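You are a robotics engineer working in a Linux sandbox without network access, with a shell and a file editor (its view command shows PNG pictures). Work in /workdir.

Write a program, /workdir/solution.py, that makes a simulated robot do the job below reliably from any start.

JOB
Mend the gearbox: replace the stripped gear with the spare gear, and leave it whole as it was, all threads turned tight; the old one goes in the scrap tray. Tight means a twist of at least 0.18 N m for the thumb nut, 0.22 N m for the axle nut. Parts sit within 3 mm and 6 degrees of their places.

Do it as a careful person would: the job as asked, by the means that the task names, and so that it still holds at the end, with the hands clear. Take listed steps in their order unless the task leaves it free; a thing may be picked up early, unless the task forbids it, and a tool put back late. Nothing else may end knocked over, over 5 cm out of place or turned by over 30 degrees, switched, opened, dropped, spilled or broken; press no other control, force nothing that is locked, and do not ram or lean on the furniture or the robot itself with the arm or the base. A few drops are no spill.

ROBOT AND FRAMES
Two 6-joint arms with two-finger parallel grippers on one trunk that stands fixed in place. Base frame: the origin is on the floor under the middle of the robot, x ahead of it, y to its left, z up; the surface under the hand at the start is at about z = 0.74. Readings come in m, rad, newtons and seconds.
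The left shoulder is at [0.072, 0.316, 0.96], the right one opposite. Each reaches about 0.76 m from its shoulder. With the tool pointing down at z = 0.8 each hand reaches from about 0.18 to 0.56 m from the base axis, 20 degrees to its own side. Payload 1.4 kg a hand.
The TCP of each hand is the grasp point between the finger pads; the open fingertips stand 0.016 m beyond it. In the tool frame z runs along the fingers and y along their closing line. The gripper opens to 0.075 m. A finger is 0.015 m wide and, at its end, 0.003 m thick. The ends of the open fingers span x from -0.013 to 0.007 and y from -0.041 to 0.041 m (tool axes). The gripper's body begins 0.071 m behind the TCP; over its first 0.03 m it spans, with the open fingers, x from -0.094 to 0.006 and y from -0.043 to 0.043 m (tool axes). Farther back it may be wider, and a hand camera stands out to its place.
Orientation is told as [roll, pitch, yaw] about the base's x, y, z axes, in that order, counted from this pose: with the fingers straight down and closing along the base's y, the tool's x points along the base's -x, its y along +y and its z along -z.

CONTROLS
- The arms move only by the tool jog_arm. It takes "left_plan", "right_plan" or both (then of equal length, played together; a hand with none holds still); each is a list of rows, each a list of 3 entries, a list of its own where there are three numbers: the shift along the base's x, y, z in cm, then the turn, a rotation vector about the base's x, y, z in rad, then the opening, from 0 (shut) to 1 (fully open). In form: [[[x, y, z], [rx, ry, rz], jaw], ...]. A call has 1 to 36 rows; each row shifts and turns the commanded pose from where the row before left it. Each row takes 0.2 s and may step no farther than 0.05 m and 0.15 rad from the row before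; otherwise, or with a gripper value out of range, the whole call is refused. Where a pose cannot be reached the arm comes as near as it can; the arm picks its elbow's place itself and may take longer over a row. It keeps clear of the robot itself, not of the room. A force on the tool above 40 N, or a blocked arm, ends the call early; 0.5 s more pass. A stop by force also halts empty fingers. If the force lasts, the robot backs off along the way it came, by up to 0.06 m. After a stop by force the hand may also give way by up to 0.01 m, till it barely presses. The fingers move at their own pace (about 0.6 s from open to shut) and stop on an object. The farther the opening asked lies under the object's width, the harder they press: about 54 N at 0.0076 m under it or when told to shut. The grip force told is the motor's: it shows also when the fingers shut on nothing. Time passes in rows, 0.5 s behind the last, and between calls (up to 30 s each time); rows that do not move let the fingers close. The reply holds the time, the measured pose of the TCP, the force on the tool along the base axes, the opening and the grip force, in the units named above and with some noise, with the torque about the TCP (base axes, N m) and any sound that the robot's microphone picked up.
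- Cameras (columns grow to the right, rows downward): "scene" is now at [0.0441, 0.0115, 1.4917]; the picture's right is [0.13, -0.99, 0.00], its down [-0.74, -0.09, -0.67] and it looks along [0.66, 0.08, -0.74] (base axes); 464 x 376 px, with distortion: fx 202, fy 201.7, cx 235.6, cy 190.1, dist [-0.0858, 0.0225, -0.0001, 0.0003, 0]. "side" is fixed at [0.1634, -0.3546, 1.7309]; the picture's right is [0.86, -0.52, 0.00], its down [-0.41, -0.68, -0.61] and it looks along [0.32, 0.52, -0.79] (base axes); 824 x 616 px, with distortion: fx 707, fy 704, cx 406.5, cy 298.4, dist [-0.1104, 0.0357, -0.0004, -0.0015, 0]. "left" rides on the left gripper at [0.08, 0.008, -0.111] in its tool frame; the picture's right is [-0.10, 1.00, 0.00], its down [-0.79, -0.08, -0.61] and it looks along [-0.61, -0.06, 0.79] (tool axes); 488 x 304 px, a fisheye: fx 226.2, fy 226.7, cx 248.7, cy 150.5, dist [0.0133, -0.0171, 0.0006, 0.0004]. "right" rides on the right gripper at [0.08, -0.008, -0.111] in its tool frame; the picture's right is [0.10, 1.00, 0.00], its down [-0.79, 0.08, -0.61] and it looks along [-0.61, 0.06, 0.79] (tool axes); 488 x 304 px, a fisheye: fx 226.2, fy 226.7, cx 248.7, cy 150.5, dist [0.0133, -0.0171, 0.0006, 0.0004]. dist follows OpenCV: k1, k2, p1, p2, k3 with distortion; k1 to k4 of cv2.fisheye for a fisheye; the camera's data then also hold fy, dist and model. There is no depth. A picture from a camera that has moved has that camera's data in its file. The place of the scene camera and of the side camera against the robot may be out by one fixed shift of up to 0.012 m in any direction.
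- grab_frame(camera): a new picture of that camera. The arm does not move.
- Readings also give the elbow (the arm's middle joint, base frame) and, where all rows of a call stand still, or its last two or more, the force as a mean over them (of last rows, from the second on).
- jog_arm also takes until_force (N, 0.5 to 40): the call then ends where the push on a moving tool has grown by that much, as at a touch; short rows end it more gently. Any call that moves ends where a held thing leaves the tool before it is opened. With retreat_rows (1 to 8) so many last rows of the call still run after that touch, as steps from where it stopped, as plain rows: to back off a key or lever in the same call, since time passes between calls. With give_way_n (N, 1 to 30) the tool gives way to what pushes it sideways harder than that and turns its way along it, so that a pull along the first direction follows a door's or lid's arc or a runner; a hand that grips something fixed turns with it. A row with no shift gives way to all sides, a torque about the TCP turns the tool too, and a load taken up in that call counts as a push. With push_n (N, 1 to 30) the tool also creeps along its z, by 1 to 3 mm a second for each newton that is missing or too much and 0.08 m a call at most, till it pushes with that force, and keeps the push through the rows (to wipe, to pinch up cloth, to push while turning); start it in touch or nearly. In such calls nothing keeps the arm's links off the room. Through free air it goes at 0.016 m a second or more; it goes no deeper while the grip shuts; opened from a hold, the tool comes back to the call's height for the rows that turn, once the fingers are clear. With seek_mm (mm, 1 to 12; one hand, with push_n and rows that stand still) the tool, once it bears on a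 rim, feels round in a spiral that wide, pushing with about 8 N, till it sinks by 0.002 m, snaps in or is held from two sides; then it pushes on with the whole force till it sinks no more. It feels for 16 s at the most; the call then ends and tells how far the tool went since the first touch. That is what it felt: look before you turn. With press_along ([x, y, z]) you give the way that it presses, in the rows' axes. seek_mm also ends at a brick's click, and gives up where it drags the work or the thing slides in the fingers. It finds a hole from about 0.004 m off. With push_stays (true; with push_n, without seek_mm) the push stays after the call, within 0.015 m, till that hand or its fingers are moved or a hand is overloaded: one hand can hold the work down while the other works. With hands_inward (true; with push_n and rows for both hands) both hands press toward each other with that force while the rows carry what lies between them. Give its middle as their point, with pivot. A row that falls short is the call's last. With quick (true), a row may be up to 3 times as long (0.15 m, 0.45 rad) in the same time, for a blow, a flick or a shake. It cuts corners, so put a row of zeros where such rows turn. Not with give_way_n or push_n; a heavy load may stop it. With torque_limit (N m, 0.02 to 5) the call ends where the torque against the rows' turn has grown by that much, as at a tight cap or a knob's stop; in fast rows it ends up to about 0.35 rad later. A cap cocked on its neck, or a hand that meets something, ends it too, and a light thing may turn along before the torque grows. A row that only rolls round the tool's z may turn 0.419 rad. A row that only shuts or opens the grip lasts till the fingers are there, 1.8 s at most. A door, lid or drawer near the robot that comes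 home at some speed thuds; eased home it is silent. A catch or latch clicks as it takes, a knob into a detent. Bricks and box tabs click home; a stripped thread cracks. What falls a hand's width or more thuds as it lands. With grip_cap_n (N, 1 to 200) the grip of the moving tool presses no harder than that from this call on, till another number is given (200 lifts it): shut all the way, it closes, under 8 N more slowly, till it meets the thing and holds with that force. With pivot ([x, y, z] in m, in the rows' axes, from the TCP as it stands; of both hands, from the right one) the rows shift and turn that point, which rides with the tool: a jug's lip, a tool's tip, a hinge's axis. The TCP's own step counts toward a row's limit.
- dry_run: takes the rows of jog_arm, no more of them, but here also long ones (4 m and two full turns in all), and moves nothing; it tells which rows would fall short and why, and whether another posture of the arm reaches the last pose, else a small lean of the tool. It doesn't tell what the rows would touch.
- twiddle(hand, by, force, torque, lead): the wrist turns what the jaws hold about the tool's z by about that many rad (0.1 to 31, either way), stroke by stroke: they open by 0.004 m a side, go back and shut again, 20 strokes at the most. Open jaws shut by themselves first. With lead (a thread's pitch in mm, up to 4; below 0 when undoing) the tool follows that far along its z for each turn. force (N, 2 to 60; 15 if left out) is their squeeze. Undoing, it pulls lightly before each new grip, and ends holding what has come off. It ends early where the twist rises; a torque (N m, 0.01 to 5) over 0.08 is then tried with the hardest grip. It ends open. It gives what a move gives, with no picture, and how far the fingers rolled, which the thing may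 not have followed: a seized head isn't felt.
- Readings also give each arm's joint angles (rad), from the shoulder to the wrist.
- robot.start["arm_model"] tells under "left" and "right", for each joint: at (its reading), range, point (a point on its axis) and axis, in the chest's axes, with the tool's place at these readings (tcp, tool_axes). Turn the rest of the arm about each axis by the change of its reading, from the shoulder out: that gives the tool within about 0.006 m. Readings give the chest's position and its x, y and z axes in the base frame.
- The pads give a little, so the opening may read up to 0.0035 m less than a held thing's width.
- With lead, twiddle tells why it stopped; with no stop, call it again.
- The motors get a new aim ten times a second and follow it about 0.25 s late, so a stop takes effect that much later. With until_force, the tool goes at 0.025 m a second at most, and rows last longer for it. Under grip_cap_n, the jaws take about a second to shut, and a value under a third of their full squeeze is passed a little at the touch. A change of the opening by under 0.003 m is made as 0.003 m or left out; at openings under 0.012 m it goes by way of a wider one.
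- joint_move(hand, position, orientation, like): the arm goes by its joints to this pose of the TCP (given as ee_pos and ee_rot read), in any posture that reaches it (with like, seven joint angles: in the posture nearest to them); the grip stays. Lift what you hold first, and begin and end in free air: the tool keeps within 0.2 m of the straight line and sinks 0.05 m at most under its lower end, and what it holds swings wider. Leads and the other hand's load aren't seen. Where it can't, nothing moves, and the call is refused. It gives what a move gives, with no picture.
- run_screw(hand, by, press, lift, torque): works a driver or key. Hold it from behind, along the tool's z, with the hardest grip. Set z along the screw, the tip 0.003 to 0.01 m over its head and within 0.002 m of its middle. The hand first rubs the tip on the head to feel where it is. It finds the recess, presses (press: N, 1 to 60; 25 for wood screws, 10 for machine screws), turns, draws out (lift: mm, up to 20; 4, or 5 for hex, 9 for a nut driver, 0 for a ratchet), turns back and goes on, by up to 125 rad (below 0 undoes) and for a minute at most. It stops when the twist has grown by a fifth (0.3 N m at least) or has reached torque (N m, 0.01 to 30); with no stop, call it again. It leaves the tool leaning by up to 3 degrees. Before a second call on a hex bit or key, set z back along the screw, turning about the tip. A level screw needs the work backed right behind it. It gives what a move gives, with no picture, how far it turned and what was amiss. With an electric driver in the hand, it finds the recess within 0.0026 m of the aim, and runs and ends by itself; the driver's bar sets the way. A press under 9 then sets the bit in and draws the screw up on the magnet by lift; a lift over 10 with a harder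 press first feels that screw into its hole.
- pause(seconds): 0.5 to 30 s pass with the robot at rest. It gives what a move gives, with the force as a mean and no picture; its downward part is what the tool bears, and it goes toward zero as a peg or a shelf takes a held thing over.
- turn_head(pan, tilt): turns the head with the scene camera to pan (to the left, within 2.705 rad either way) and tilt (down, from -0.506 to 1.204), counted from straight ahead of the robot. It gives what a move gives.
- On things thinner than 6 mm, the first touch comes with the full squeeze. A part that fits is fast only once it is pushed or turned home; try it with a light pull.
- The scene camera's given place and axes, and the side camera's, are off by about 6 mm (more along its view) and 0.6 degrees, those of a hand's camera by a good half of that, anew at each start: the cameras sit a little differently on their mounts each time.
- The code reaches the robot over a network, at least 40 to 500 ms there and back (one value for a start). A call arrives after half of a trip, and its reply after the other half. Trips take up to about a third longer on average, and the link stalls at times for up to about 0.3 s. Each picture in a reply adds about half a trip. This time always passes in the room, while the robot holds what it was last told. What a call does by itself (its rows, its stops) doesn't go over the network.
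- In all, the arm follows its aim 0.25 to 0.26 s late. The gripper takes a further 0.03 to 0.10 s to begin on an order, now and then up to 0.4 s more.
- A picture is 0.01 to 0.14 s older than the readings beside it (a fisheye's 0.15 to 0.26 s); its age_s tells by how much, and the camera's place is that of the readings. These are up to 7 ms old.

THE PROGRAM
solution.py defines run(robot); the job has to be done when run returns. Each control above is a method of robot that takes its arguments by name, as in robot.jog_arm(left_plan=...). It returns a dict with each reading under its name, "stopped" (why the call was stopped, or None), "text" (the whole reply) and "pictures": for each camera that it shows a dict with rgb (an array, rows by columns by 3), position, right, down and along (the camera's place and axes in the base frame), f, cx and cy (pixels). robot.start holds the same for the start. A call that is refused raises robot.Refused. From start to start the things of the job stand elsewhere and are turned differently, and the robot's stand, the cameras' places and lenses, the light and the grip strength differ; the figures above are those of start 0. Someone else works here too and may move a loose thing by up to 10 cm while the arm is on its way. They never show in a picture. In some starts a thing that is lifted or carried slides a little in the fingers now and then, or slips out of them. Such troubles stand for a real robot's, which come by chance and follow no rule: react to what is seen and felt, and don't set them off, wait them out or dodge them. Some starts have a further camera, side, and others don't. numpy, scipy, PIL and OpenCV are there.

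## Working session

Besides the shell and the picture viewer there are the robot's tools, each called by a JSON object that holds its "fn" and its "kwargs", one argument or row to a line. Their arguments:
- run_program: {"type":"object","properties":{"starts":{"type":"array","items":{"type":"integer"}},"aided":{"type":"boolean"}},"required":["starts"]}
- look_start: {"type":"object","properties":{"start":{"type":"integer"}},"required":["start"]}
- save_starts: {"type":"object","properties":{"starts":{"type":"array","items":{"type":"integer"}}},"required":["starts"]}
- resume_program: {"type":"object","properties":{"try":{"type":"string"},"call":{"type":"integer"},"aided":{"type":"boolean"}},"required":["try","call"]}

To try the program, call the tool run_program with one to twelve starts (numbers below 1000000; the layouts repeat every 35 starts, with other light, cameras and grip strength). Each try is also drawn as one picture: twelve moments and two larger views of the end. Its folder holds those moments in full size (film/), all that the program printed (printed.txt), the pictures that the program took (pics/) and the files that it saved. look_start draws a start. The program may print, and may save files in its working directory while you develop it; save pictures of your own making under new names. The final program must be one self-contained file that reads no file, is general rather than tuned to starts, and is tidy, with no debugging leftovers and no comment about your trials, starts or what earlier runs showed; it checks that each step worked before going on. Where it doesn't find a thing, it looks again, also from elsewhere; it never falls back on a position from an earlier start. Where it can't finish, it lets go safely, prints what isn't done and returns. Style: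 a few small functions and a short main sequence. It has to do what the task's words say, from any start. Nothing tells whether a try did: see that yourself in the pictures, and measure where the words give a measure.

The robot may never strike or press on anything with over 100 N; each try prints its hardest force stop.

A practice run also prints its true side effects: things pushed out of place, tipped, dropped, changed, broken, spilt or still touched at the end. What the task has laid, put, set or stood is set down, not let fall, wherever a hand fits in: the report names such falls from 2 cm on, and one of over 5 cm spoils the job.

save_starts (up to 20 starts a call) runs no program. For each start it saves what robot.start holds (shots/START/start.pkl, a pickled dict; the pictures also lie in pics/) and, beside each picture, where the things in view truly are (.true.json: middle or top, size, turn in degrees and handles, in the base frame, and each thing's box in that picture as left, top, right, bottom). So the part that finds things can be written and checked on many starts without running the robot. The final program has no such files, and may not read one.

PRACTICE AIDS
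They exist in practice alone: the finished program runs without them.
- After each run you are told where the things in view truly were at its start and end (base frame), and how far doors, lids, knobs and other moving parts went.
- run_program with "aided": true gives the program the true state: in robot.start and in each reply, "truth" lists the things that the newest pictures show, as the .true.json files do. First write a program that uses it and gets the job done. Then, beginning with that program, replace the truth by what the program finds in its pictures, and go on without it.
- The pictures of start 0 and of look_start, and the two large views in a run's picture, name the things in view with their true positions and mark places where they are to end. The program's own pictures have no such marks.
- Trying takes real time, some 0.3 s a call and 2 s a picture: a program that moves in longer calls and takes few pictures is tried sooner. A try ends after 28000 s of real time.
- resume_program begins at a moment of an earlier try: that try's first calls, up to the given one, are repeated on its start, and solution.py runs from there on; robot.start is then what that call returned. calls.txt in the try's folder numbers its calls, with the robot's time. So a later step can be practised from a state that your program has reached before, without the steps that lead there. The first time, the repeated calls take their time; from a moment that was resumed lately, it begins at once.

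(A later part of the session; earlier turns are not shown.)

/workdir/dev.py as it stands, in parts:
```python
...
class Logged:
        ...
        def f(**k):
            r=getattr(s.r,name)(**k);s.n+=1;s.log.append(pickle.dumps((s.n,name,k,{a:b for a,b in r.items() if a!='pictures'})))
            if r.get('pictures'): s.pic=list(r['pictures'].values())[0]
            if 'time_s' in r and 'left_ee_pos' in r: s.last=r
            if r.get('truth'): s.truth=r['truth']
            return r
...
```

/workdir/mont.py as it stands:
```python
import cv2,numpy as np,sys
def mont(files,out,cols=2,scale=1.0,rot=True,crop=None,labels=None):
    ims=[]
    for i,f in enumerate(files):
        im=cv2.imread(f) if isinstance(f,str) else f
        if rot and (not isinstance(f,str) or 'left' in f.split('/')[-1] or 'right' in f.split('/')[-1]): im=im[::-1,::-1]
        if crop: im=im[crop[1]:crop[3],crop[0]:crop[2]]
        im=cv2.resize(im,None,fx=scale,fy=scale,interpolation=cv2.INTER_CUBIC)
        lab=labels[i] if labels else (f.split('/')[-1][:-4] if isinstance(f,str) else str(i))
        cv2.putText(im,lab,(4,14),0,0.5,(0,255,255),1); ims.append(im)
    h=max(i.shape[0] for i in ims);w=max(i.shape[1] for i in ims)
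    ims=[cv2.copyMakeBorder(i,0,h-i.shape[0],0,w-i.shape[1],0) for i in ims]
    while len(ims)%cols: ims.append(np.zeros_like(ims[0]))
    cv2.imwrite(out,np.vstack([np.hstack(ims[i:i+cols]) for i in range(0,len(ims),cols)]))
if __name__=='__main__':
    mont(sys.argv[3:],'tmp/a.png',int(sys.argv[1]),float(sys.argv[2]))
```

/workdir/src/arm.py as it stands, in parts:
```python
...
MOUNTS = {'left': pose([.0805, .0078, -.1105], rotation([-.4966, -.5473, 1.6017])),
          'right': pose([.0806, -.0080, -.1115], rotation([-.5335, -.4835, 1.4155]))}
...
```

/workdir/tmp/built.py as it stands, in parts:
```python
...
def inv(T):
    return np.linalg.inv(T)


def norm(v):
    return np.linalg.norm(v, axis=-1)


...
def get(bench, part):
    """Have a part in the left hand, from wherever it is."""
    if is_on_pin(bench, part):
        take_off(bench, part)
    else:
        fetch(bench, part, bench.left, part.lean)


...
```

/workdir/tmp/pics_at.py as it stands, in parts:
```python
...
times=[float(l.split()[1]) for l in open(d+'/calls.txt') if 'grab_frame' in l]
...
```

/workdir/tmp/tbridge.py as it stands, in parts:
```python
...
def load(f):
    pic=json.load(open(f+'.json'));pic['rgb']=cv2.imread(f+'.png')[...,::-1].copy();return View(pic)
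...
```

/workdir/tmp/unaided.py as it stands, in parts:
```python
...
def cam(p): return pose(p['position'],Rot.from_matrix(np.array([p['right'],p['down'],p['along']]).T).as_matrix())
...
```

{"fn": "run_program", "kwargs": {
  "starts": [216,217,218,219,220,221,222,223,224,225,226,227],
  "aided": false
}}

```text
start 216: the program ran to its end; ended at 2319 s after 957 calls; force stops 0; side effects: none; picture: runs/050_start216/film.png
truly, at the start (base frame, m): spare gear middle [0.334, 0.198, 0.754], turned 144.0 degrees; output gear middle [0.457, 0.25, 0.827], turned -90.0 degrees; drive wheel middle [0.457, 0.25, 0.854], turned -90.0 degrees; bearing bridge middle [0.457, 0.217, 0.809], turned -90.0 degrees; spacer middle [0.457, 0.25, 0.877], turned -90.0 degrees; thumb nut middle [0.457, 0.298, 0.821], turned -90.0 degrees; thumb nut middle [0.457, 0.137, 0.821], turned -90.0 degrees; axle nut middle [0.457, 0.25, 0.891], turned -90.0 degrees; stripped gear middle [0.457, 0.207, 0.786], turned -90.0 degrees; scrap tray top [0.474, -0.041, 0.744], turned 86.0 degrees; scrap tray middle [0.474, -0.041, 0.754], turned 86.0 degrees; leaflet middle [0.774, -0.044, 0.873], turned -70.0 degrees
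truly, at the end (base frame, m): spare gear middle [0.457, 0.207, 0.786], turned 90.0 degrees; output gear middle [0.457, 0.25, 0.827], turned -90.0 degrees; drive wheel middle [0.457, 0.25, 0.854], turned -90.0 degrees; bearing bridge middle [0.457, 0.218, 0.809], turned -90.0 degrees; spacer middle [0.457, 0.249, 0.877], turned -90.0 degrees; thumb nut middle [0.457, 0.137, 0.821], turned -9.0 degrees; axle nut middle [0.457, 0.25, 0.891], turned 14.0 degrees; stripped gear middle [0.477, -0.042, 0.758], turned -18.0 degrees; scrap tray top [0.474, -0.041, 0.744], turned 86.0 degrees; scrap tray middle [0.474, -0.041, 0.754], turned 86.0 degrees

start 217: the program ran to its end; ended at 2338 s after 910 calls; force stops 0; side effects: none; picture: runs/050_start217/film.png
truly, at the start (base frame, m): spare gear middle [0.474, 0.105, 0.754], turned 133.0 degrees; output gear middle [0.457, 0.35, 0.827], turned -90.0 degrees; drive wheel middle [0.457, 0.35, 0.854], turned -90.0 degrees; bearing bridge middle [0.457, 0.317, 0.809], turned -90.0 degrees; spacer middle [0.457, 0.35, 0.877], turned -90.0 degrees; thumb nut middle [0.457, 0.398, 0.821], turned -90.0 degrees; thumb nut middle [0.457, 0.237, 0.821], turned -90.0 degrees; axle nut middle [0.457, 0.35, 0.891], turned -90.0 degrees; stripped gear middle [0.457, 0.307, 0.786], turned -90.0 degrees; scrap tray top [0.662, 0.099, 0.744], turned -69.0 degrees
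truly, at the end (base frame, m): spare gear middle [0.457, 0.307, 0.786], turned 89.0 degrees; output gear middle [0.457, 0.35, 0.827], turned -89.0 degrees; drive wheel middle [0.457, 0.35, 0.854], turned -89.0 degrees; bearing bridge middle [0.456, 0.318, 0.809], turned -90.0 degrees; spacer middle [0.457, 0.35, 0.877], turned -91.0 degrees; thumb nut middle [0.457, 0.398, 0.821], turned -76.0 degrees; thumb nut middle [0.457, 0.237, 0.821], turned -71.0 degrees; axle nut middle [0.457, 0.35, 0.891], turned -126.0 degrees; stripped gear middle [0.663, 0.098, 0.758], turned -33.0 degrees; scrap tray top [0.662, 0.099, 0.744], turned -69.0 degrees

start 218: the program ran to its end; ended at 2363 s after 1012 calls; force stops 0; side effects: none; picture: runs/050_start218/film.png
truly, at the start (base frame, m): spare gear middle [0.619, 0.119, 0.754], turned 88.0 degrees; output gear middle [0.507, 0.25, 0.827], turned -90.0 degrees; drive wheel middle [0.507, 0.25, 0.854], turned -90.0 degrees; bearing bridge middle [0.507, 0.217, 0.809], turned -90.0 degrees; spacer middle [0.507, 0.25, 0.877], turned -90.0 degrees; thumb nut middle [0.507, 0.298, 0.821], turned -90.0 degrees; thumb nut middle [0.507, 0.137, 0.821], turned -90.0 degrees; axle nut middle [0.507, 0.25, 0.891], turned -90.0 degrees; stripped gear middle [0.507, 0.207, 0.786], turned -90.0 degrees; scrap tray top [0.628, -0.15, 0.744], turned -106.0 degrees; scrap tray middle [0.628, -0.15, 0.754], turned -106.0 degrees
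truly, at the end (base frame, m): spare gear middle [0.507, 0.207, 0.786], turned 125.0 degrees; output gear middle [0.507, 0.25, 0.827], turned -90.0 degrees; drive wheel middle [0.506, 0.25, 0.854], turned -90.0 degrees; bearing bridge middle [0.507, 0.218, 0.809], turned -90.0 degrees; spacer middle [0.507, 0.25, 0.877], turned -119.0 degrees; thumb nut middle [0.507, 0.137, 0.821], turned 63.0 degrees; axle nut middle [0.507, 0.25, 0.891], turned 10.0 degrees; stripped gear middle [0.633, -0.147, 0.758], turned 176.0 degrees; scrap tray top [0.628, -0.15, 0.744], turned -106.0 degrees; scrap tray middle [0.628, -0.15, 0.754], turned -106.0 degrees

start 219: the program ran to its end; ended at 2679 s after 1228 calls; force stops 0; side effects: none; picture: runs/050_start219/film.png
truly, at the start (base frame, m): spare gear middle [0.685, 0.093, 0.754], turned 82.0 degrees; output gear middle [0.507, 0.15, 0.827], turned -90.0 degrees; drive wheel middle [0.507, 0.15, 0.854], turned -90.0 degrees; bearing bridge middle [0.507, 0.117, 0.809], turned -90.0 degrees; spacer middle [0.507, 0.15, 0.877], turned -90.0 degrees; thumb nut middle [0.507, 0.037, 0.821], turned -90.0 degrees; axle nut middle [0.507, 0.15, 0.891], turned -90.0 degrees; stripped gear middle [0.507, 0.107, 0.786], turned -90.0 degrees; scrap tray top [0.491, -0.151, 0.744], turned -175.0 degrees; scrap tray middle [0.491, -0.151, 0.754], turned -175.0 degrees
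truly, at the end (base frame, m): spare gear middle [0.507, 0.107, 0.786], turned 53.0 degrees; output gear middle [0.507, 0.15, 0.827], turned -90.0 degrees; drive wheel middle [0.507, 0.149, 0.854], turned -90.0 degrees; bearing bridge middle [0.507, 0.117, 0.809], turned -90.0 degrees; spacer middle [0.507, 0.15, 0.877], turned -91.0 degrees; thumb nut middle [0.507, 0.037, 0.821], turned -107.0 degrees; axle nut middle [0.507, 0.15, 0.891], turned -133.0 degrees; stripped gear middle [0.488, -0.151, 0.758], turned -97.0 degrees; scrap tray top [0.491, -0.151, 0.744], turned -175.0 degrees; scrap tray middle [0.491, -0.151, 0.754], turned -175.0 degrees
Trouble: the fingers missed the spacer.

start 220: the program ran to its end; ended at 2357 s after 950 calls; force stops 0; side effects: none; picture: runs/050_start220/film.png
truly, at the start (base frame, m): spare gear middle [0.532, 0.148, 0.754], turned -83.0 degrees; output gear middle [0.457, 0.35, 0.827], turned -90.0 degrees; drive wheel middle [0.457, 0.35, 0.854], turned -90.0 degrees; bearing bridge middle [0.457, 0.317, 0.809], turned -90.0 degrees; spacer middle [0.457, 0.35, 0.877], turned -90.0 degrees; thumb nut middle [0.457, 0.398, 0.821], turned -90.0 degrees; thumb nut middle [0.457, 0.237, 0.821], turned -90.0 degrees; axle nut middle [0.457, 0.35, 0.891], turned -90.0 degrees; stripped gear middle [0.457, 0.307, 0.786], turned -90.0 degrees; scrap tray top [0.55, -0.09, 0.744], turned -61.0 degrees; scrap tray middle [0.55, -0.09, 0.754], turned -61.0 degrees
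truly, at the end (base frame, m): spare gear middle [0.457, 0.307, 0.786], turned -54.0 degrees; output gear middle [0.457, 0.35, 0.827], turned -90.0 degrees; drive wheel middle [0.457, 0.349, 0.854], turned -90.0 degrees; bearing bridge middle [0.457, 0.318, 0.809], turned -90.0 degrees; spacer middle [0.457, 0.35, 0.877], turned -90.0 degrees; thumb nut middle [0.457, 0.398, 0.821], turned -18.0 degrees; thumb nut middle [0.457, 0.237, 0.821], turned -69.0 degrees; axle nut middle [0.457, 0.35, 0.891], turned -127.0 degrees; stripped gear middle [0.554, -0.088, 0.758], turned -27.0 degrees; scrap tray top [0.55, -0.09, 0.744], turned -61.0 degrees; scrap tray middle [0.55, -0.09, 0.754], turned -61.0 degrees

start 221: the program ran to its end; ended at 2769 s after 1244 calls; force stops 0; side effects: none; picture: runs/050_start221/film.png
truly, at the start (base frame, m): spare gear middle [0.403, 0.156, 0.754], turned -5.0 degrees; output gear middle [0.507, 0.25, 0.827], turned -90.0 degrees; drive wheel middle [0.507, 0.25, 0.854], turned -90.0 degrees; bearing bridge middle [0.507, 0.217, 0.809], turned -90.0 degrees; spacer middle [0.507, 0.25, 0.877], turned -90.0 degrees; thumb nut middle [0.507, 0.298, 0.821], turned -90.0 degrees; thumb nut middle [0.507, 0.137, 0.821], turned -90.0 degrees; axle nut middle [0.507, 0.25, 0.891], turned -90.0 degrees; stripped gear middle [0.507, 0.207, 0.786], turned -90.0 degrees; scrap tray top [0.603, -0.067, 0.744], turned -38.0 degrees; scrap tray middle [0.603, -0.067, 0.754], turned -38.0 degrees
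truly, at the end (base frame, m): spare gear middle [0.507, 0.207, 0.786], turned -54.0 degrees; output gear middle [0.507, 0.25, 0.827], turned -149.0 degrees; drive wheel middle [0.507, 0.25, 0.854], turned -89.0 degrees; bearing bridge middle [0.506, 0.218, 0.809], turned -90.0 degrees; spacer middle [0.507, 0.25, 0.877], turned -90.0 degrees; thumb nut middle [0.507, 0.137, 0.821], turned 7.0 degrees; axle nut middle [0.507, 0.25, 0.891], turned -59.0 degrees; stripped gear middle [0.606, -0.068, 0.758], turned -146.0 degrees; scrap tray top [0.603, -0.067, 0.744], turned -38.0 degrees; scrap tray middle [0.603, -0.067, 0.754], turned -38.0 degrees
Trouble: the near thumb nut left the fingers.
Trouble: the near thumb nut is not on its stud.
Trouble: the near thumb nut is not on its stud.
Trouble: the far thumb nut left the fingers.
Trouble: the wheel left the fingers.

start 222: the program ran to its end; ended at 2837 s after 1003 calls; force stops 0; side effects: none; picture: runs/050_start222/film.png
truly, at the start (base frame, m): spare gear middle [0.625, 0.154, 0.754], turned 139.0 degrees; output gear middle [0.457, 0.3, 0.827], turned -90.0 degrees; drive wheel middle [0.457, 0.3, 0.854], turned -90.0 degrees; bearing bridge middle [0.457, 0.267, 0.809], turned -90.0 degrees; spacer middle [0.457, 0.3, 0.877], turned -90.0 degrees; thumb nut middle [0.457, 0.348, 0.821], turned -90.0 degrees; thumb nut middle [0.457, 0.187, 0.821], turned -90.0 degrees; axle nut middle [0.457, 0.3, 0.891], turned -90.0 degrees; stripped gear middle [0.457, 0.257, 0.786], turned -90.0 degrees; scrap tray top [0.513, -0.202, 0.744], turned -80.0 degrees; scrap tray middle [0.513, -0.202, 0.754], turned -80.0 degrees; leaflet middle [0.847, 0.231, 0.873], turned -89.0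 degrees
truly, at the end (base frame, m): spare gear middle [0.457, 0.257, 0.786], turned 162.0 degrees; output gear middle [0.457, 0.3, 0.827], turned -90.0 degrees; drive wheel middle [0.457, 0.3, 0.854], turned -90.0 degrees; bearing bridge middle [0.456, 0.267, 0.809], turned -90.0 degrees; spacer middle [0.457, 0.3, 0.877], turned -91.0 degrees; thumb nut middle [0.457, 0.348, 0.821], turned -26.0 degrees; thumb nut middle [0.457, 0.187, 0.821], turned 4.0 degrees; axle nut middle [0.457, 0.3, 0.891], turned -131.0 degrees; stripped gear middle [0.521, -0.201, 0.758], turned -4.0 degrees; scrap tray top [0.513, -0.202, 0.744], turned -80.0 degrees; scrap tray middle [0.513, -0.202, 0.754], turned -80.0 degrees

start 223: the program ran to its end; ended at 2495 s after 1030 calls; force stops 0; side effects: none; picture: runs/050_start223/film.png
truly, at the start (base frame, m): spare gear middle [0.616, 0.068, 0.754], turned 104.0 degrees; output gear middle [0.507, 0.25, 0.827], turned -90.0 degrees; drive wheel middle [0.507, 0.25, 0.854], turned -90.0 degrees; bearing bridge middle [0.507, 0.217, 0.809], turned -90.0 degrees; spacer middle [0.507, 0.25, 0.877], turned -90.0 degrees; thumb nut middle [0.507, 0.298, 0.821], turned -90.0 degrees; thumb nut middle [0.507, 0.137, 0.821], turned -90.0 degrees; axle nut middle [0.507, 0.25, 0.891], turned -90.0 degrees; stripped gear middle [0.507, 0.207, 0.786], turned -90.0 degrees; scrap tray top [0.505, -0.188, 0.744], turned -108.0 degrees; scrap tray middle [0.505, -0.188, 0.754], turned -108.0 degrees
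truly, at the end (base frame, m): spare gear middle [0.507, 0.207, 0.786], turned -19.0 degrees; output gear middle [0.507, 0.25, 0.827], turned -89.0 degrees; drive wheel middle [0.507, 0.25, 0.854], turned -89.0 degrees; bearing bridge middle [0.507, 0.217, 0.809], turned -90.0 degrees; spacer middle [0.507, 0.25, 0.877], turned 15.0 degrees; thumb nut middle [0.507, 0.137, 0.821], turned 71.0 degrees; axle nut middle [0.507, 0.25, 0.891], turned -55.0 degrees; stripped gear middle [0.511, -0.188, 0.758], turned -36.0 degrees; scrap tray top [0.505, -0.188, 0.744], turned -108.0 degrees; scrap tray middle [0.505, -0.188, 0.754], turned -108.0 degrees

start 224: the program ran to its end; ended at 2520 s after 930 calls; force stops 0; side effects: none; picture: runs/050_start224/film.png
truly, at the start (base frame, m): spare gear middle [0.555, 0.181, 0.754], turned -102.0 degrees; output gear middle [0.457, 0.3, 0.827], turned -90.0 degrees; drive wheel middle [0.457, 0.3, 0.854], turned -90.0 degrees; bearing bridge middle [0.457, 0.267, 0.809], turned -90.0 degrees; spacer middle [0.457, 0.3, 0.877], turned -90.0 degrees; thumb nut middle [0.457, 0.348, 0.821], turned -90.0 degrees; thumb nut middle [0.457, 0.187, 0.821], turned -90.0 degrees; axle nut middle [0.457, 0.3, 0.891], turned -90.0 degrees; stripped gear middle [0.457, 0.257, 0.786], turned -90.0 degrees; scrap tray top [0.567, -0.194, 0.744], turned -58.0 degrees; scrap tray middle [0.567, -0.194, 0.754], turned -58.0 degrees; leaflet middle [0.743, 0.24, 0.873], turned -79.0 degrees
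truly, at the end (base frame, m): spare gear middle [0.457, 0.257, 0.786], turned -55.0 degrees; output gear middle [0.457, 0.3, 0.827], turned -89.0 degrees; drive wheel middle [0.456, 0.3, 0.854], turned -89.0 degrees; bearing bridge middle [0.457, 0.267, 0.809], turned -90.0 degrees; spacer middle [0.457, 0.3, 0.877], turned -90.0 degrees; thumb nut middle [0.457, 0.187, 0.821], turned -76.0 degrees; axle nut middle [0.457, 0.3, 0.891], turned 20.0 degrees; stripped gear middle [0.573, -0.192, 0.758], turned -20.0 degrees; scrap tray top [0.567, -0.194, 0.744], turned -58.0 degrees; scrap tray middle [0.567, -0.194, 0.754], turned -58.0 degrees

start 225: the program ran to its end; ended at 2477 s after 1070 calls; force stops 0; side effects: none; picture: runs/050_start225/film.png
truly, at the start (base frame, m): spare gear middle [0.599, 0.049, 0.754], turned 1.0 degrees; output gear middle [0.457, 0.25, 0.827], turned -90.0 degrees; drive wheel middle [0.457, 0.25, 0.854], turned -90.0 degrees; bearing bridge middle [0.457, 0.217, 0.809], turned -90.0 degrees; spacer middle [0.457, 0.25, 0.877], turned -90.0 degrees; thumb nut middle [0.457, 0.298, 0.821], turned -90.0 degrees; thumb nut middle [0.457, 0.137, 0.821], turned -90.0 degrees; axle nut middle [0.457, 0.25, 0.891], turned -90.0 degrees; stripped gear middle [0.457, 0.207, 0.786], turned -90.0 degrees; scrap tray top [0.48, -0.238, 0.744], turned -60.0 degrees; scrap tray middle [0.48, -0.238, 0.754], turned -60.0 degrees
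truly, at the end (base frame, m): spare gear middle [0.457, 0.207, 0.786], turned 18.0 degrees; output gear middle [0.457, 0.25, 0.827], turned -30.0 degrees; drive wheel middle [0.457, 0.249, 0.854], turned -90.0 degrees; bearing bridge middle [0.458, 0.217, 0.809], turned -90.0 degrees; spacer middle [0.458, 0.25, 0.877], turned -19.0 degrees; thumb nut middle [0.457, 0.298, 0.821], turned 143.0 degrees; thumb nut middle [0.457, 0.137, 0.821], turned -34.0 degrees; axle nut middle [0.457, 0.25, 0.891], turned 138.0 degrees; stripped gear middle [0.482, -0.238, 0.758], turned -25.0 degrees; scrap tray top [0.48, -0.238, 0.744], turned -60.0 degrees; scrap tray middle [0.48, -0.238, 0.754], turned -60.0 degrees
Trouble: something is in the way of the fingers.

start 226: the program ran to its end; ended at 2614 s after 1010 calls; force stops 0; side effects: none; picture: runs/050_start226/film.png
truly, at the start (base frame, m): spare gear middle [0.516, -0.016, 0.754], turned 25.0 degrees; output gear middle [0.507, 0.3, 0.827], turned -90.0 degrees; drive wheel middle [0.507, 0.3, 0.854], turned -90.0 degrees; bearing bridge middle [0.507, 0.267, 0.809], turned -90.0 degrees; spacer middle [0.507, 0.3, 0.877], turned -90.0 degrees; thumb nut middle [0.507, 0.187, 0.821], turned -90.0 degrees; axle nut middle [0.507, 0.3, 0.891], turned -90.0 degrees; stripped gear middle [0.507, 0.257, 0.786], turned -90.0 degrees; scrap tray top [0.539, -0.163, 0.744], turned -122.0 degrees; scrap tray middle [0.539, -0.163, 0.754], turned -122.0 degrees
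truly, at the end (base frame, m): spare gear middle [0.507, 0.257, 0.786], turned 18.0 degrees; output gear middle [0.507, 0.3, 0.827], turned -90.0 degrees; drive wheel middle [0.507, 0.299, 0.854], turned -90.0 degrees; bearing bridge middle [0.507, 0.267, 0.809], turned -90.0 degrees; spacer middle [0.507, 0.301, 0.877], turned -104.0 degrees; thumb nut middle [0.507, 0.187, 0.821], turned 94.0 degrees; axle nut middle [0.507, 0.3, 0.891], turned 18.0 degrees; stripped gear middle [0.541, -0.16, 0.758], turned -124.0 degrees; scrap tray top [0.539, -0.163, 0.744], turned -122.0 degrees; scrap tray middle [0.539, -0.163, 0.754], turned -122.0 degrees

start 227: the program ran to its end; ended at 2324 s after 972 calls; force stops 0; side effects: none; picture: runs/050_start227/film.png
truly, at the start (base frame, m): spare gear middle [0.339, 0.182, 0.754], turned -68.0 degrees; output gear middle [0.457, 0.25, 0.827], turned -90.0 degrees; drive wheel middle [0.457, 0.25, 0.854], turned -90.0 degrees; bearing bridge middle [0.457, 0.217, 0.809], turned -90.0 degrees; spacer middle [0.457, 0.25, 0.877], turned -90.0 degrees; thumb nut middle [0.457, 0.298, 0.821], turned -90.0 degrees; thumb nut middle [0.457, 0.137, 0.821], turned -90.0 degrees; axle nut middle [0.457, 0.25, 0.891], turned -90.0 degrees; stripped gear middle [0.457, 0.207, 0.786], turned -90.0 degrees; scrap tray top [0.557, -0.217, 0.744], turned -91.0 degrees; scrap tray middle [0.557, -0.217, 0.754], turned -91.0 degrees; leaflet middle [0.78, 0.182, 0.873], turned -99.0 degrees
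truly, at the end (base frame, m): spare gear middle [0.457, 0.207, 0.786], turned -91.0 degrees; output gear middle [0.457, 0.25, 0.827], turned -150.0 degrees; drive wheel middle [0.457, 0.251, 0.854], turned -89.0 degrees; bearing bridge middle [0.457, 0.218, 0.809], turned -90.0 degrees; spacer middle [0.457, 0.25, 0.877], turned -90.0 degrees; thumb nut middle [0.457, 0.137, 0.821], turned -35.0 degrees; axle nut middle [0.457, 0.25, 0.891], turned -60.0 degrees; stripped gear middle [0.562, -0.216, 0.758], turned -90.0 degrees; scrap tray top [0.557, -0.217, 0.744], turned -91.0 degrees; scrap tray middle [0.557, -0.217, 0.754], turned -91.0 degrees
```

```bash
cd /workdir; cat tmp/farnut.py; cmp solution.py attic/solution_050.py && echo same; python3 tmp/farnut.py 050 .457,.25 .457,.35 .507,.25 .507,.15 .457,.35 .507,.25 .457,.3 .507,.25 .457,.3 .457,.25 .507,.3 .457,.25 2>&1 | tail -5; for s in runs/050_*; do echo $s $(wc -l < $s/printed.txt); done
```

```text
"""farnut.py run axle_x,axle_y ...: for each try, the last pictures that look at the far stud's place before the wheel is on"""
from unaided import *
import re,os
from mont import mont
ims,labels=[],[]
dirs=sorted(glob.glob(f'/workdir/runs/{sys.argv[1]}_start*'))
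for d,a in zip(dirs,sys.argv[2:]):
    run=d.split('/')[-1];ax,ay=map(float,a.split(','))
    names=sorted((f.split('/')[-1][:-4] for f in glob.glob(d+'/pics/*_left.png')),key=lambda s:int(s.split('_')[0]))
    c=np.array([ax,ay+.048,.822]);best=None
    for n in names[int(.5*len(names)):]:
        p=json.load(open(f'{d}/pics/{n}.json'));T=cam(p)@inv(MOUNTS['left'])
        # the hand over the near stud: last such picture
        if norm(T[:2,3]-[ax,ay+.048])<.025 and T[2,3]<.885: best=n
    if best is None: continue
    k=names.index(best)
    for n in names[k:k+1]:
        V=View(picture(run,n));im=(255*np.clip(V.rgb[...,::-1]/235,0,1)**.7).astype(np.uint8)
        ims.append(np.ascontiguousarray(im[::-1,::-1]));labels.append(run[-3:]+' '+n)
mont(ims,'/workdir/tmp/a.png',4,0.8,labels=labels)
same
runs/050_start216 0
runs/050_start217 0
runs/050_start218 0
runs/050_start219 1
runs/050_start220 0
runs/050_start221 5
runs/050_start222 0
runs/050_start223 0
runs/050_start224 0
runs/050_start225 1
runs/050_start226 0
runs/050_start227 0
```

View /workdir/tmp/a.png

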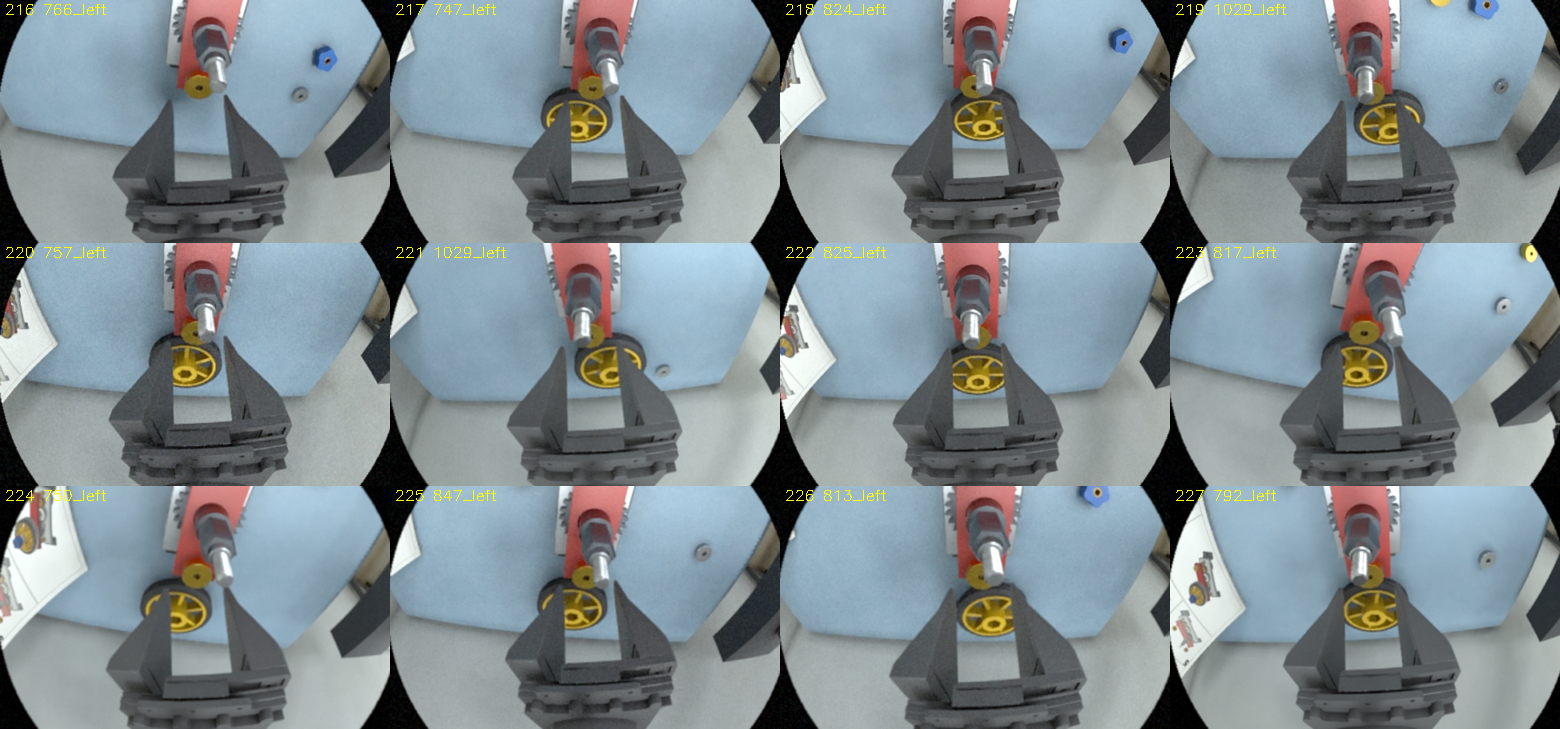

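View /workdir/runs/050_start221/film.png

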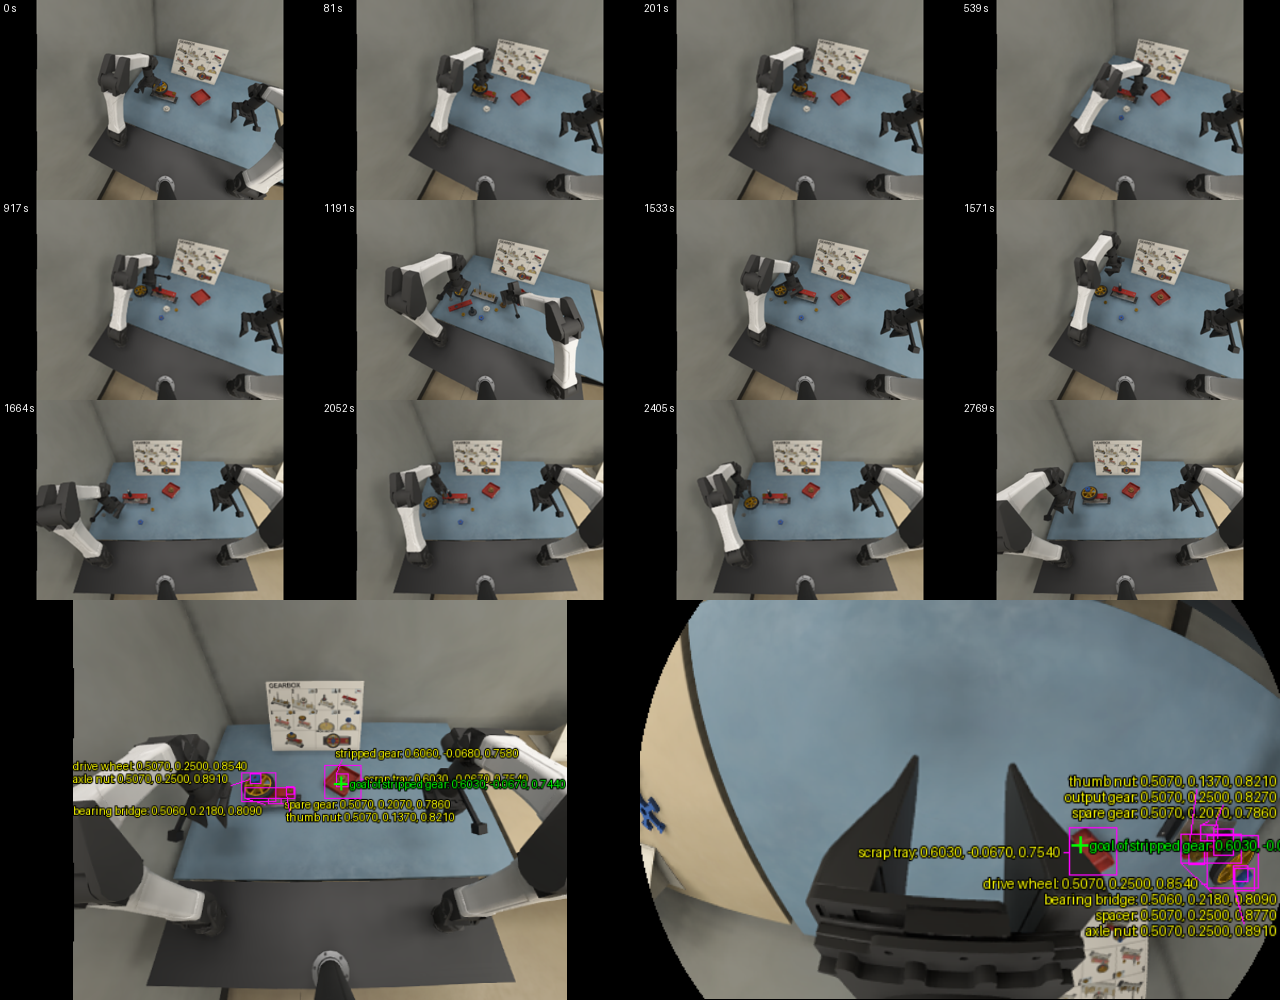

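```bash
cd /workdir && cat tmp/pics_at.py tmp/unaided.py tmp/harness_audit.py; cat > tmp/track.py <<'E'
"""track.py try: where the left hand stood at each of its pictures, with runs of near places merged"""
from unaided import *
d=glob.glob(f'/workdir/runs/{sys.argv[1]}*')[0];times={int(l.split()[0]):float(l.split()[1]) for l in open(d+'/calls.txt') if l[0].isdigit()}
names=sorted((f.split('/')[-1][:-4] for f in glob.glob(d+'/pics/*_left.png')),key=lambda s:int(s.split('_')[0]))
last,out=None,[]
for n in names:
    T=cam(json.load(open(f'{d}/pics/{n}.json')))@inv(MOUNTS['left']);k=int(n.split('_')[0])
    if last is None or norm(T[:2,3]-last[:2])>.03: out.append(f'{k}@{times.get(k,0):.0f}s({T[0,3]*1e3:.0f},{T[1,3]*1e3:.0f},{T[2,3]*1e3:.0f})');last=T[:3,3]
    else: out[-1]+='+'
print(' '.join(out))
E
cd tmp; for s in 219 225 221; do echo == $s; python3 track.py 050_start$s | sed -E 's/\+{6,}/+…/g'; done
```

```text
"""pics_at.py try t0 t1 step cols scale: montage of the program's own pictures between two robot times"""
import sys,os,glob
sys.path.insert(0,'/workdir')
from mont import mont
d='/workdir/runs/'+sys.argv[1];t0,t1,step,cols=map(int,sys.argv[2:6]);scale=float(sys.argv[6])
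times=[float(l.split()[1]) for l in open(d+'/calls.txt') if 'grab_frame' in l]
files=sorted((f for f in glob.glob(d+'/pics/*.png') if int(os.path.basename(f).split('_')[0])>0),key=lambda f:int(os.path.basename(f).split('_')[0]))
print(len(times),len(files))
sel=[(t,f) for t,f in zip(times,files) if t0<=t<=t1][::step]
mont([f for t,f in sel],'/workdir/tmp/a.png',cols,scale,labels=['%d s %s'%(t,os.path.basename(f)[:-4]) for t,f in sel])
"""a bench rebuilt from the pictures of an unaided try"""
from fake import *
import json
from PIL import Image
def picture(run,name):
    p=json.load(open(f'/workdir/runs/{run}/pics/{name}.json'));p['rgb']=np.array(Image.open(f'/workdir/runs/{run}/pics/{name}.png').convert('RGB'));return p
def cam(p): return pose(p['position'],Rot.from_matrix(np.array([p['right'],p['down'],p['along']]).T).as_matrix())
def make(run,axle,mounted,loose):
    rob=Fake();b=Bench(rob);b.left.meets_robot=b.right.meets_robot=lambda goal:False
    names=sorted((f.split('/')[-1][:-4] for f in glob.glob(f'/workdir/runs/{run}/pics/*_left.png')),key=lambda s:int(s.split('_')[0]))
    rob.pic=picture(run,names[1]);print('calibrated',b.left.calibrate())
    F=upright([*axle,TABLE_Z])
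    for n in ['frame','pinion']+mounted: p=b.parts[n];p.T=F@p.seat;b.mounted.append(p)
    for n,(x,y,yaw) in loose.items(): b.parts[n].T=upright([x,y,TABLE_Z],np.radians(yaw))
    b.parked=[b.parts[n] for n in loose if n not in('tray','stripped gear')]
    for n in ORDER: plan_hold(b,b.parts[n])
    return b
def look(b,run,name):
    p=picture(run,name);b.robot.pic=p;a=b.left;a.reading=cam(p)@inv(MOUNTS['left']);a.width=OPEN
    return b.look(a)
import sys;sys.path.insert(0,'/workdir')
from dev import *
import job, pickle
def measure(b,part):
    arm=b.left;first,last=part.span
    job.approach(b,part,first+0.2)
    print(part.name,'truth',truth(b,part.name))
    arm.grip(0,grip_cap_n=200)
    start,out=arm.reading,[]
    for a in np.arange(0.03,1.0,0.03):
        arm.play([job.twist(np.r_[0,0,0,0,0,a],part.T[:3,3])@start]*3)
        out.append((np.degrees(job.wrapped(job.yaw_of(arm.reading)-job.yaw_of(start))),-arm.torque[2]))
    t=np.array(out)
    print('  undo',' '.join('%.0f:%.2f'%x for x in out[:22]))
    print('  AUDIT %s peak %.2f free %.2f -> %.2f'%(part.name,t[:,1].max(),np.median(t[-6:,1]),t[:,1].max()-np.median(t[-6:,1])))
    b.let_go(arm)
def run(robot):
    s0=pickle.load(open('/workdir/shots/0/start.pkl','rb'))
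    r=Logged(robot);r.start={**s0,**robot.start}
    b=job.Bench(r);P=b.parts
    job.wake(b,b.left);job.find_gearbox(b);job.square_up(b)
    for n in job.ORDER: job.plan_hold(b,P[n])
    for n in('near thumb nut','axle nut'): measure(b,P[n])
    job.reserve_spot(b,P['wheel'])
    for n in('axle nut','spacer','wheel'): job.insist(b,job.put_aside,P[n])
    measure(b,P['far thumb nut'])
== 219
0@0s(399,299,883) 10@18s(280,199,974) 16@28s(406,260,988) 20@37s(486,115,942) 24@44s(462,201,939) 28@52s(466,99,941) 32@61s(467,-13,943) 44@96s(505,146,930)+… 132@339s(357,125,799) 142@358s(504,148,925)+ 164@407s(279,262,797) 174@433s(504,151,898) 186@468s(478,320,818) 195@496s(510,39,861)+… 291@727s(419,124,803) 300@744s(502,194,861)+… 496@1142s(420,63,799) 505@1158s(504,113,851) 516@1176s(357,257,796) 525@1191s(508,151,860) 536@1212s(302,181,825) 546@1229s(503,105,832) 557@1249s(339,42,815)+ 577@1285s(479,-149,830)+ 591@1306s(464,101,947) 595@1312s(677,97,816)+++ 615@1344s(316,67,821)+ 634@1372s(502,104,863)+… 711@1521s(298,182,850) 720@1534s(506,146,953)+++ 747@1577s(354,260,792) 755@1596s(506,117,939)+… 805@1690s(420,66,801) 814@1707s(506,192,865)+… 1034@2179s(421,126,800) 1043@2208s(504,36,867)+… 1147@2430s(484,311,818) 1156@2448s(504,155,953)++ 1175@2515s(277,262,792) 1184@2551s(507,151,926)+++ 1206@2636s(358,128,795) 1217@2663s(502,147,929)+…
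== 225
0@0s(399,302,886) 10@18s(279,201,972) 16@26s(411,262,989) 19@31s(417,198,941) 23@41s(421,294,939) 27@49s(417,200,939) 31@59s(417,88,940) 41@83s(460,246,929)+… 136@325s(340,145,798) 147@353s(456,245,917) 161@386s(278,282,798) 171@420s(457,251,900) 182@462s(460,422,821) 191@495s(461,140,859)+… 262@680s(543,217,804) 271@699s(457,295,861)+… 425@1031s(541,298,802) 435@1052s(460,218,847) 446@1080s(340,381,797) 455@1098s(457,254,857) 465@1122s(343,224,823) 474@1140s(458,204,829) 482@1153s(384,61,815)++ 551@1270s(416,205,938) 555@1277s(592,31,811)++ 569@1303s(473,43,815)+ 589@1344s(458,201,860)++ 606@1379s(339,221,844) 611@1388s(278,181,842) 619@1402s(455,242,950)++ 642@1447s(338,382,792) 650@1462s(460,222,928)+++ 676@1518s(544,301,800) 686@1540s(459,295,863)+… 853@1911s(544,222,801) 863@1946s(459,133,862)+… 978@2230s(464,419,817) 988@2249s(462,251,947)+++ 1014@2326s(273,282,791) 1024@2356s(456,250,926)++ 1038@2398s(339,139,795) 1046@2421s(456,241,927)+…
== 221
0@0s(400,297,883) 10@18s(278,201,973) 16@26s(408,259,987) 19@31s(465,188,940) 23@40s(471,291,939) 27@49s(467,200,941) 30@58s(467,86,941) 40@82s(507,247,925)+… 127@321s(317,166,801) 137@344s(505,242,917) 146@368s(378,461,795) 156@404s(510,254,901) 165@438s(477,421,821) 175@467s(511,142,861)+… 252@664s(474,204,942) 255@670s(509,136,868) 265@692s(476,204,940) 268@700s(509,137,867) 278@719s(472,205,941) 282@728s(509,138,867) 291@747s(419,81,804) 301@771s(508,287,864)+… 467@1121s(296,299,797) 477@1146s(505,217,847) 486@1170s(361,359,795) 495@1188s(505,252,860) 504@1212s(341,243,823) 513@1228s(505,203,831) 522@1244s(481,41,818) 541@1274s(489,243,961) 554@1301s(544,166,963) 593@1372s(468,207,941) 597@1382s(410,150,809)+ 610@1412s(506,202,862)+++ 633@1453s(336,242,847) 642@1465s(504,245,954)++ 665@1501s(358,360,793) 672@1516s(508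,218,927)+++++ 714@1577s(292,300,797) 729@1605s(466,210,939) 733@1612s(436,289,861)+ 743@1633s(487,249,961) 747@1639s(542,166,960) 751@1652s(388,98,961) 755@1657s(324,142,964) 759@1664s(358,291,957) 763@1676s(541,330,962) 767@1683s(335,332,965) 778@1702s(395,326,815)+++ 799@1743s(364,337,802)++++ 831@1806s(338,291,795)+++ 859@1867s(507,294,859)+… 1034@2274s(421,87,799) 1043@2303s(509,128,864)+… 1134@2490s(483,417,820)+++ 1166@2564s(510,254,946)++ 1183@2614s(378,459,795) 1191@2636s(507,255,926)++ 1205@2678s(316,166,795) 1216@2711s(505,241,925)+…
```

```bash
cd /workdir && cat > tmp/show.py <<'E'
"""show.py try:n try:n ...: these pictures, brightened"""
from unaided import *
from mont import mont
ims,labels=[],[]
for a in sys.argv[1:]:
    run,k=a.split(':');d=glob.glob(f'/workdir/runs/*{run}')[-1]
    fs=sorted(glob.glob(d+'/pics/*_left.png'),key=lambda f:abs(int(f.split('/')[-1].split('_')[0])-int(k)))
    ims.append((255*np.clip(cv2.imread(fs[0])/235,0,1)**.7).astype(np.uint8));labels.append(run+' '+fs[0].split('/')[-1][:-4])
mont(ims,'/workdir/tmp/a.png',3,1.0,labels=labels)
E
cd tmp; ls ../runs/050_start221/pics | grep left | awk -F_ '$1>236 && $1<295' | tr '\n' ' '; echo; ls ../runs/050_start219/pics | grep left | awk -F_ '$1>136 && $1<170' | tr '\n' ' '; echo;  ls ../runs/050_start225/pics | grep left | awk -F_ '$1>600 && $1<625' | tr '\n' ' '; python3 show.py 221:243 221:252 221:255 221:265 221:282 221:291 219:142 219:152 219:164 225:606 225:611 225:619
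```

```text
239_left.json 239_left.png 252_left.json 252_left.png 255_left.json 255_left.png 265_left.json 265_left.png 268_left.json 268_left.png 278_left.json 278_left.png 282_left.json 282_left.png 291_left.json 291_left.png 
142_left.json 142_left.png 154_left.json 154_left.png 164_left.json 164_left.png 
601_left.json 601_left.png 606_left.json 606_left.png 611_left.json 611_left.png 619_left.json 619_left.png 621_left.json 621_left.png 
```

View /workdir/tmp/a.png

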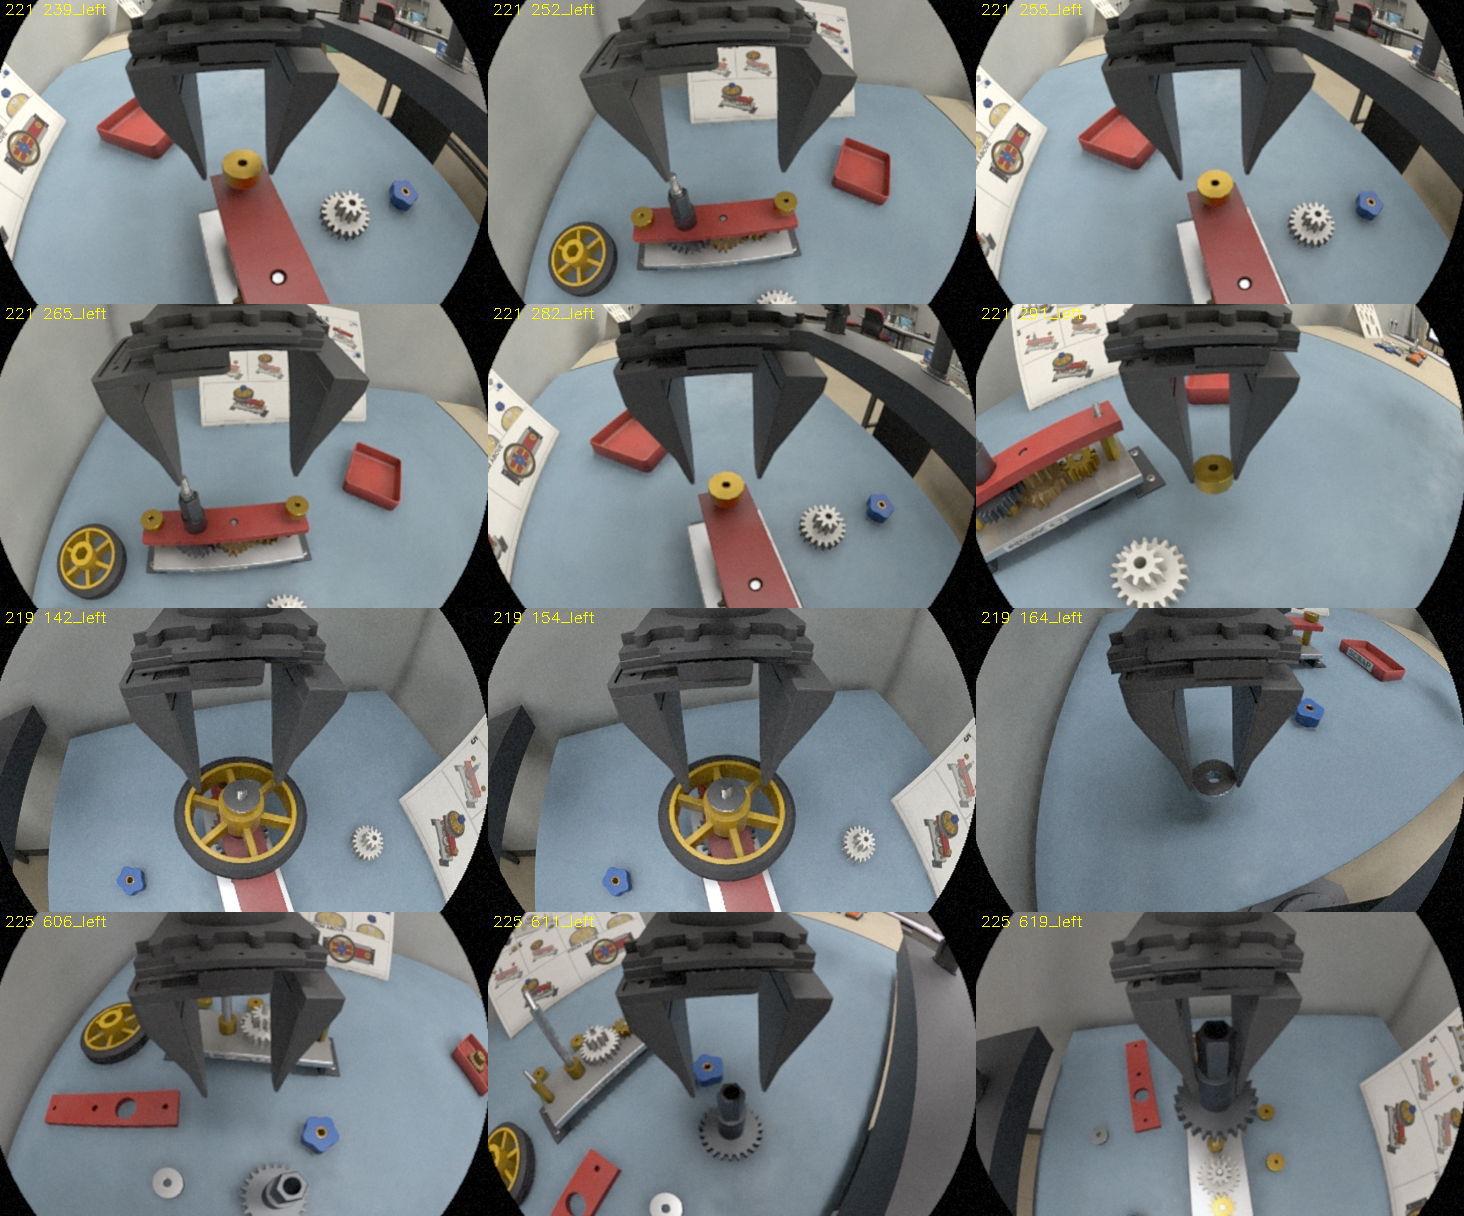

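```bash
cd /workdir && awk '$1>=239 && $1<=292 {printf "%s:%s:%s ", $1,$2,$4}' runs/050_start221/calls.txt; echo; echo; awk '$1>=140 && $1<=165 {printf "%s:%s:%s ", $1,$2,$4}' runs/050_start219/calls.txt; echo; echo; awk '{if ($4=="joint_move" && p=="joint_move") print "double joint_move at",$1,$2; p=$4}' runs/050_start225/calls.txt; head -3 runs/050_start221/calls.txt
```

```text
239:634.0:jog_arm 240:634.8:joint_move 241:634.9:grab_frame 242:637.7:jog_arm 243:645.5:jog_arm 244:647.3:jog_arm 245:648.7:jog_arm 246:650.4:jog_arm 247:656.9:jog_arm 248:658.3:jog_arm 249:659.1:joint_move 250:659.1:grab_frame 251:663.2:jog_arm 252:664.0:joint_move 253:665.2:jog_arm 254:667.4:jog_arm 255:669.8:jog_arm 256:674.5:jog_arm 257:677.5:jog_arm 258:678.3:joint_move 259:678.4:grab_frame 260:681.4:jog_arm 261:685.2:jog_arm 262:686.0:joint_move 263:690.0:jog_arm 264:690.1:grab_frame 265:691.8:jog_arm 266:695.6:jog_arm 267:696.4:joint_move 268:700.2:jog_arm 269:700.3:grab_frame 270:701.9:jog_arm 271:705.7:jog_arm 272:706.5:joint_move 273:710.4:jog_arm 274:710.4:grab_frame 275:714.7:jog_arm 276:715.5:joint_move 277:719.2:jog_arm 278:719.4:grab_frame 279:723.6:jog_arm 280:724.4:joint_move 281:728.2:jog_arm 282:728.3:grab_frame 283:732.6:jog_arm 284:733.4:joint_move 285:737.2:jog_arm 286:737.3:grab_frame 287:739.0:jog_arm 288:742.8:jog_arm 289:743.6:joint_move 290:747.4:jog_arm 291:747.4:grab_frame 292:751.8:jog_arm 

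140:356.7:jog_arm 141:357.5:joint_move 142:357.6:grab_frame 143:360.3:jog_arm 144:361.7:jog_arm 145:363.1:jog_arm 146:364.8:jog_arm 147:368.4:jog_arm 148:370.2:jog_arm 149:371.7:jog_arm 150:377.4:jog_arm 151:379.0:jog_arm 152:379.8:joint_move 153:379.9:grab_frame 154:385.0:jog_arm 155:385.8:joint_move 156:387.0:jog_arm 157:389.2:jog_arm 158:391.2:jog_arm 159:397.0:jog_arm 160:397.9:joint_move 161:397.9:grab_frame 162:400.7:jog_arm 163:406.0:jog_arm 164:406.8:joint_move 165:412.0:jog_arm 

double joint_move at 448 1081.2
double joint_move at 449 1082.0
double joint_move at 450 1082.8
double joint_move at 491 1164.7
double joint_move at 1067 2469.0
1 0.9 s joint_move
2 3.1 s jog_arm
3 6.5 s jog_arm
```

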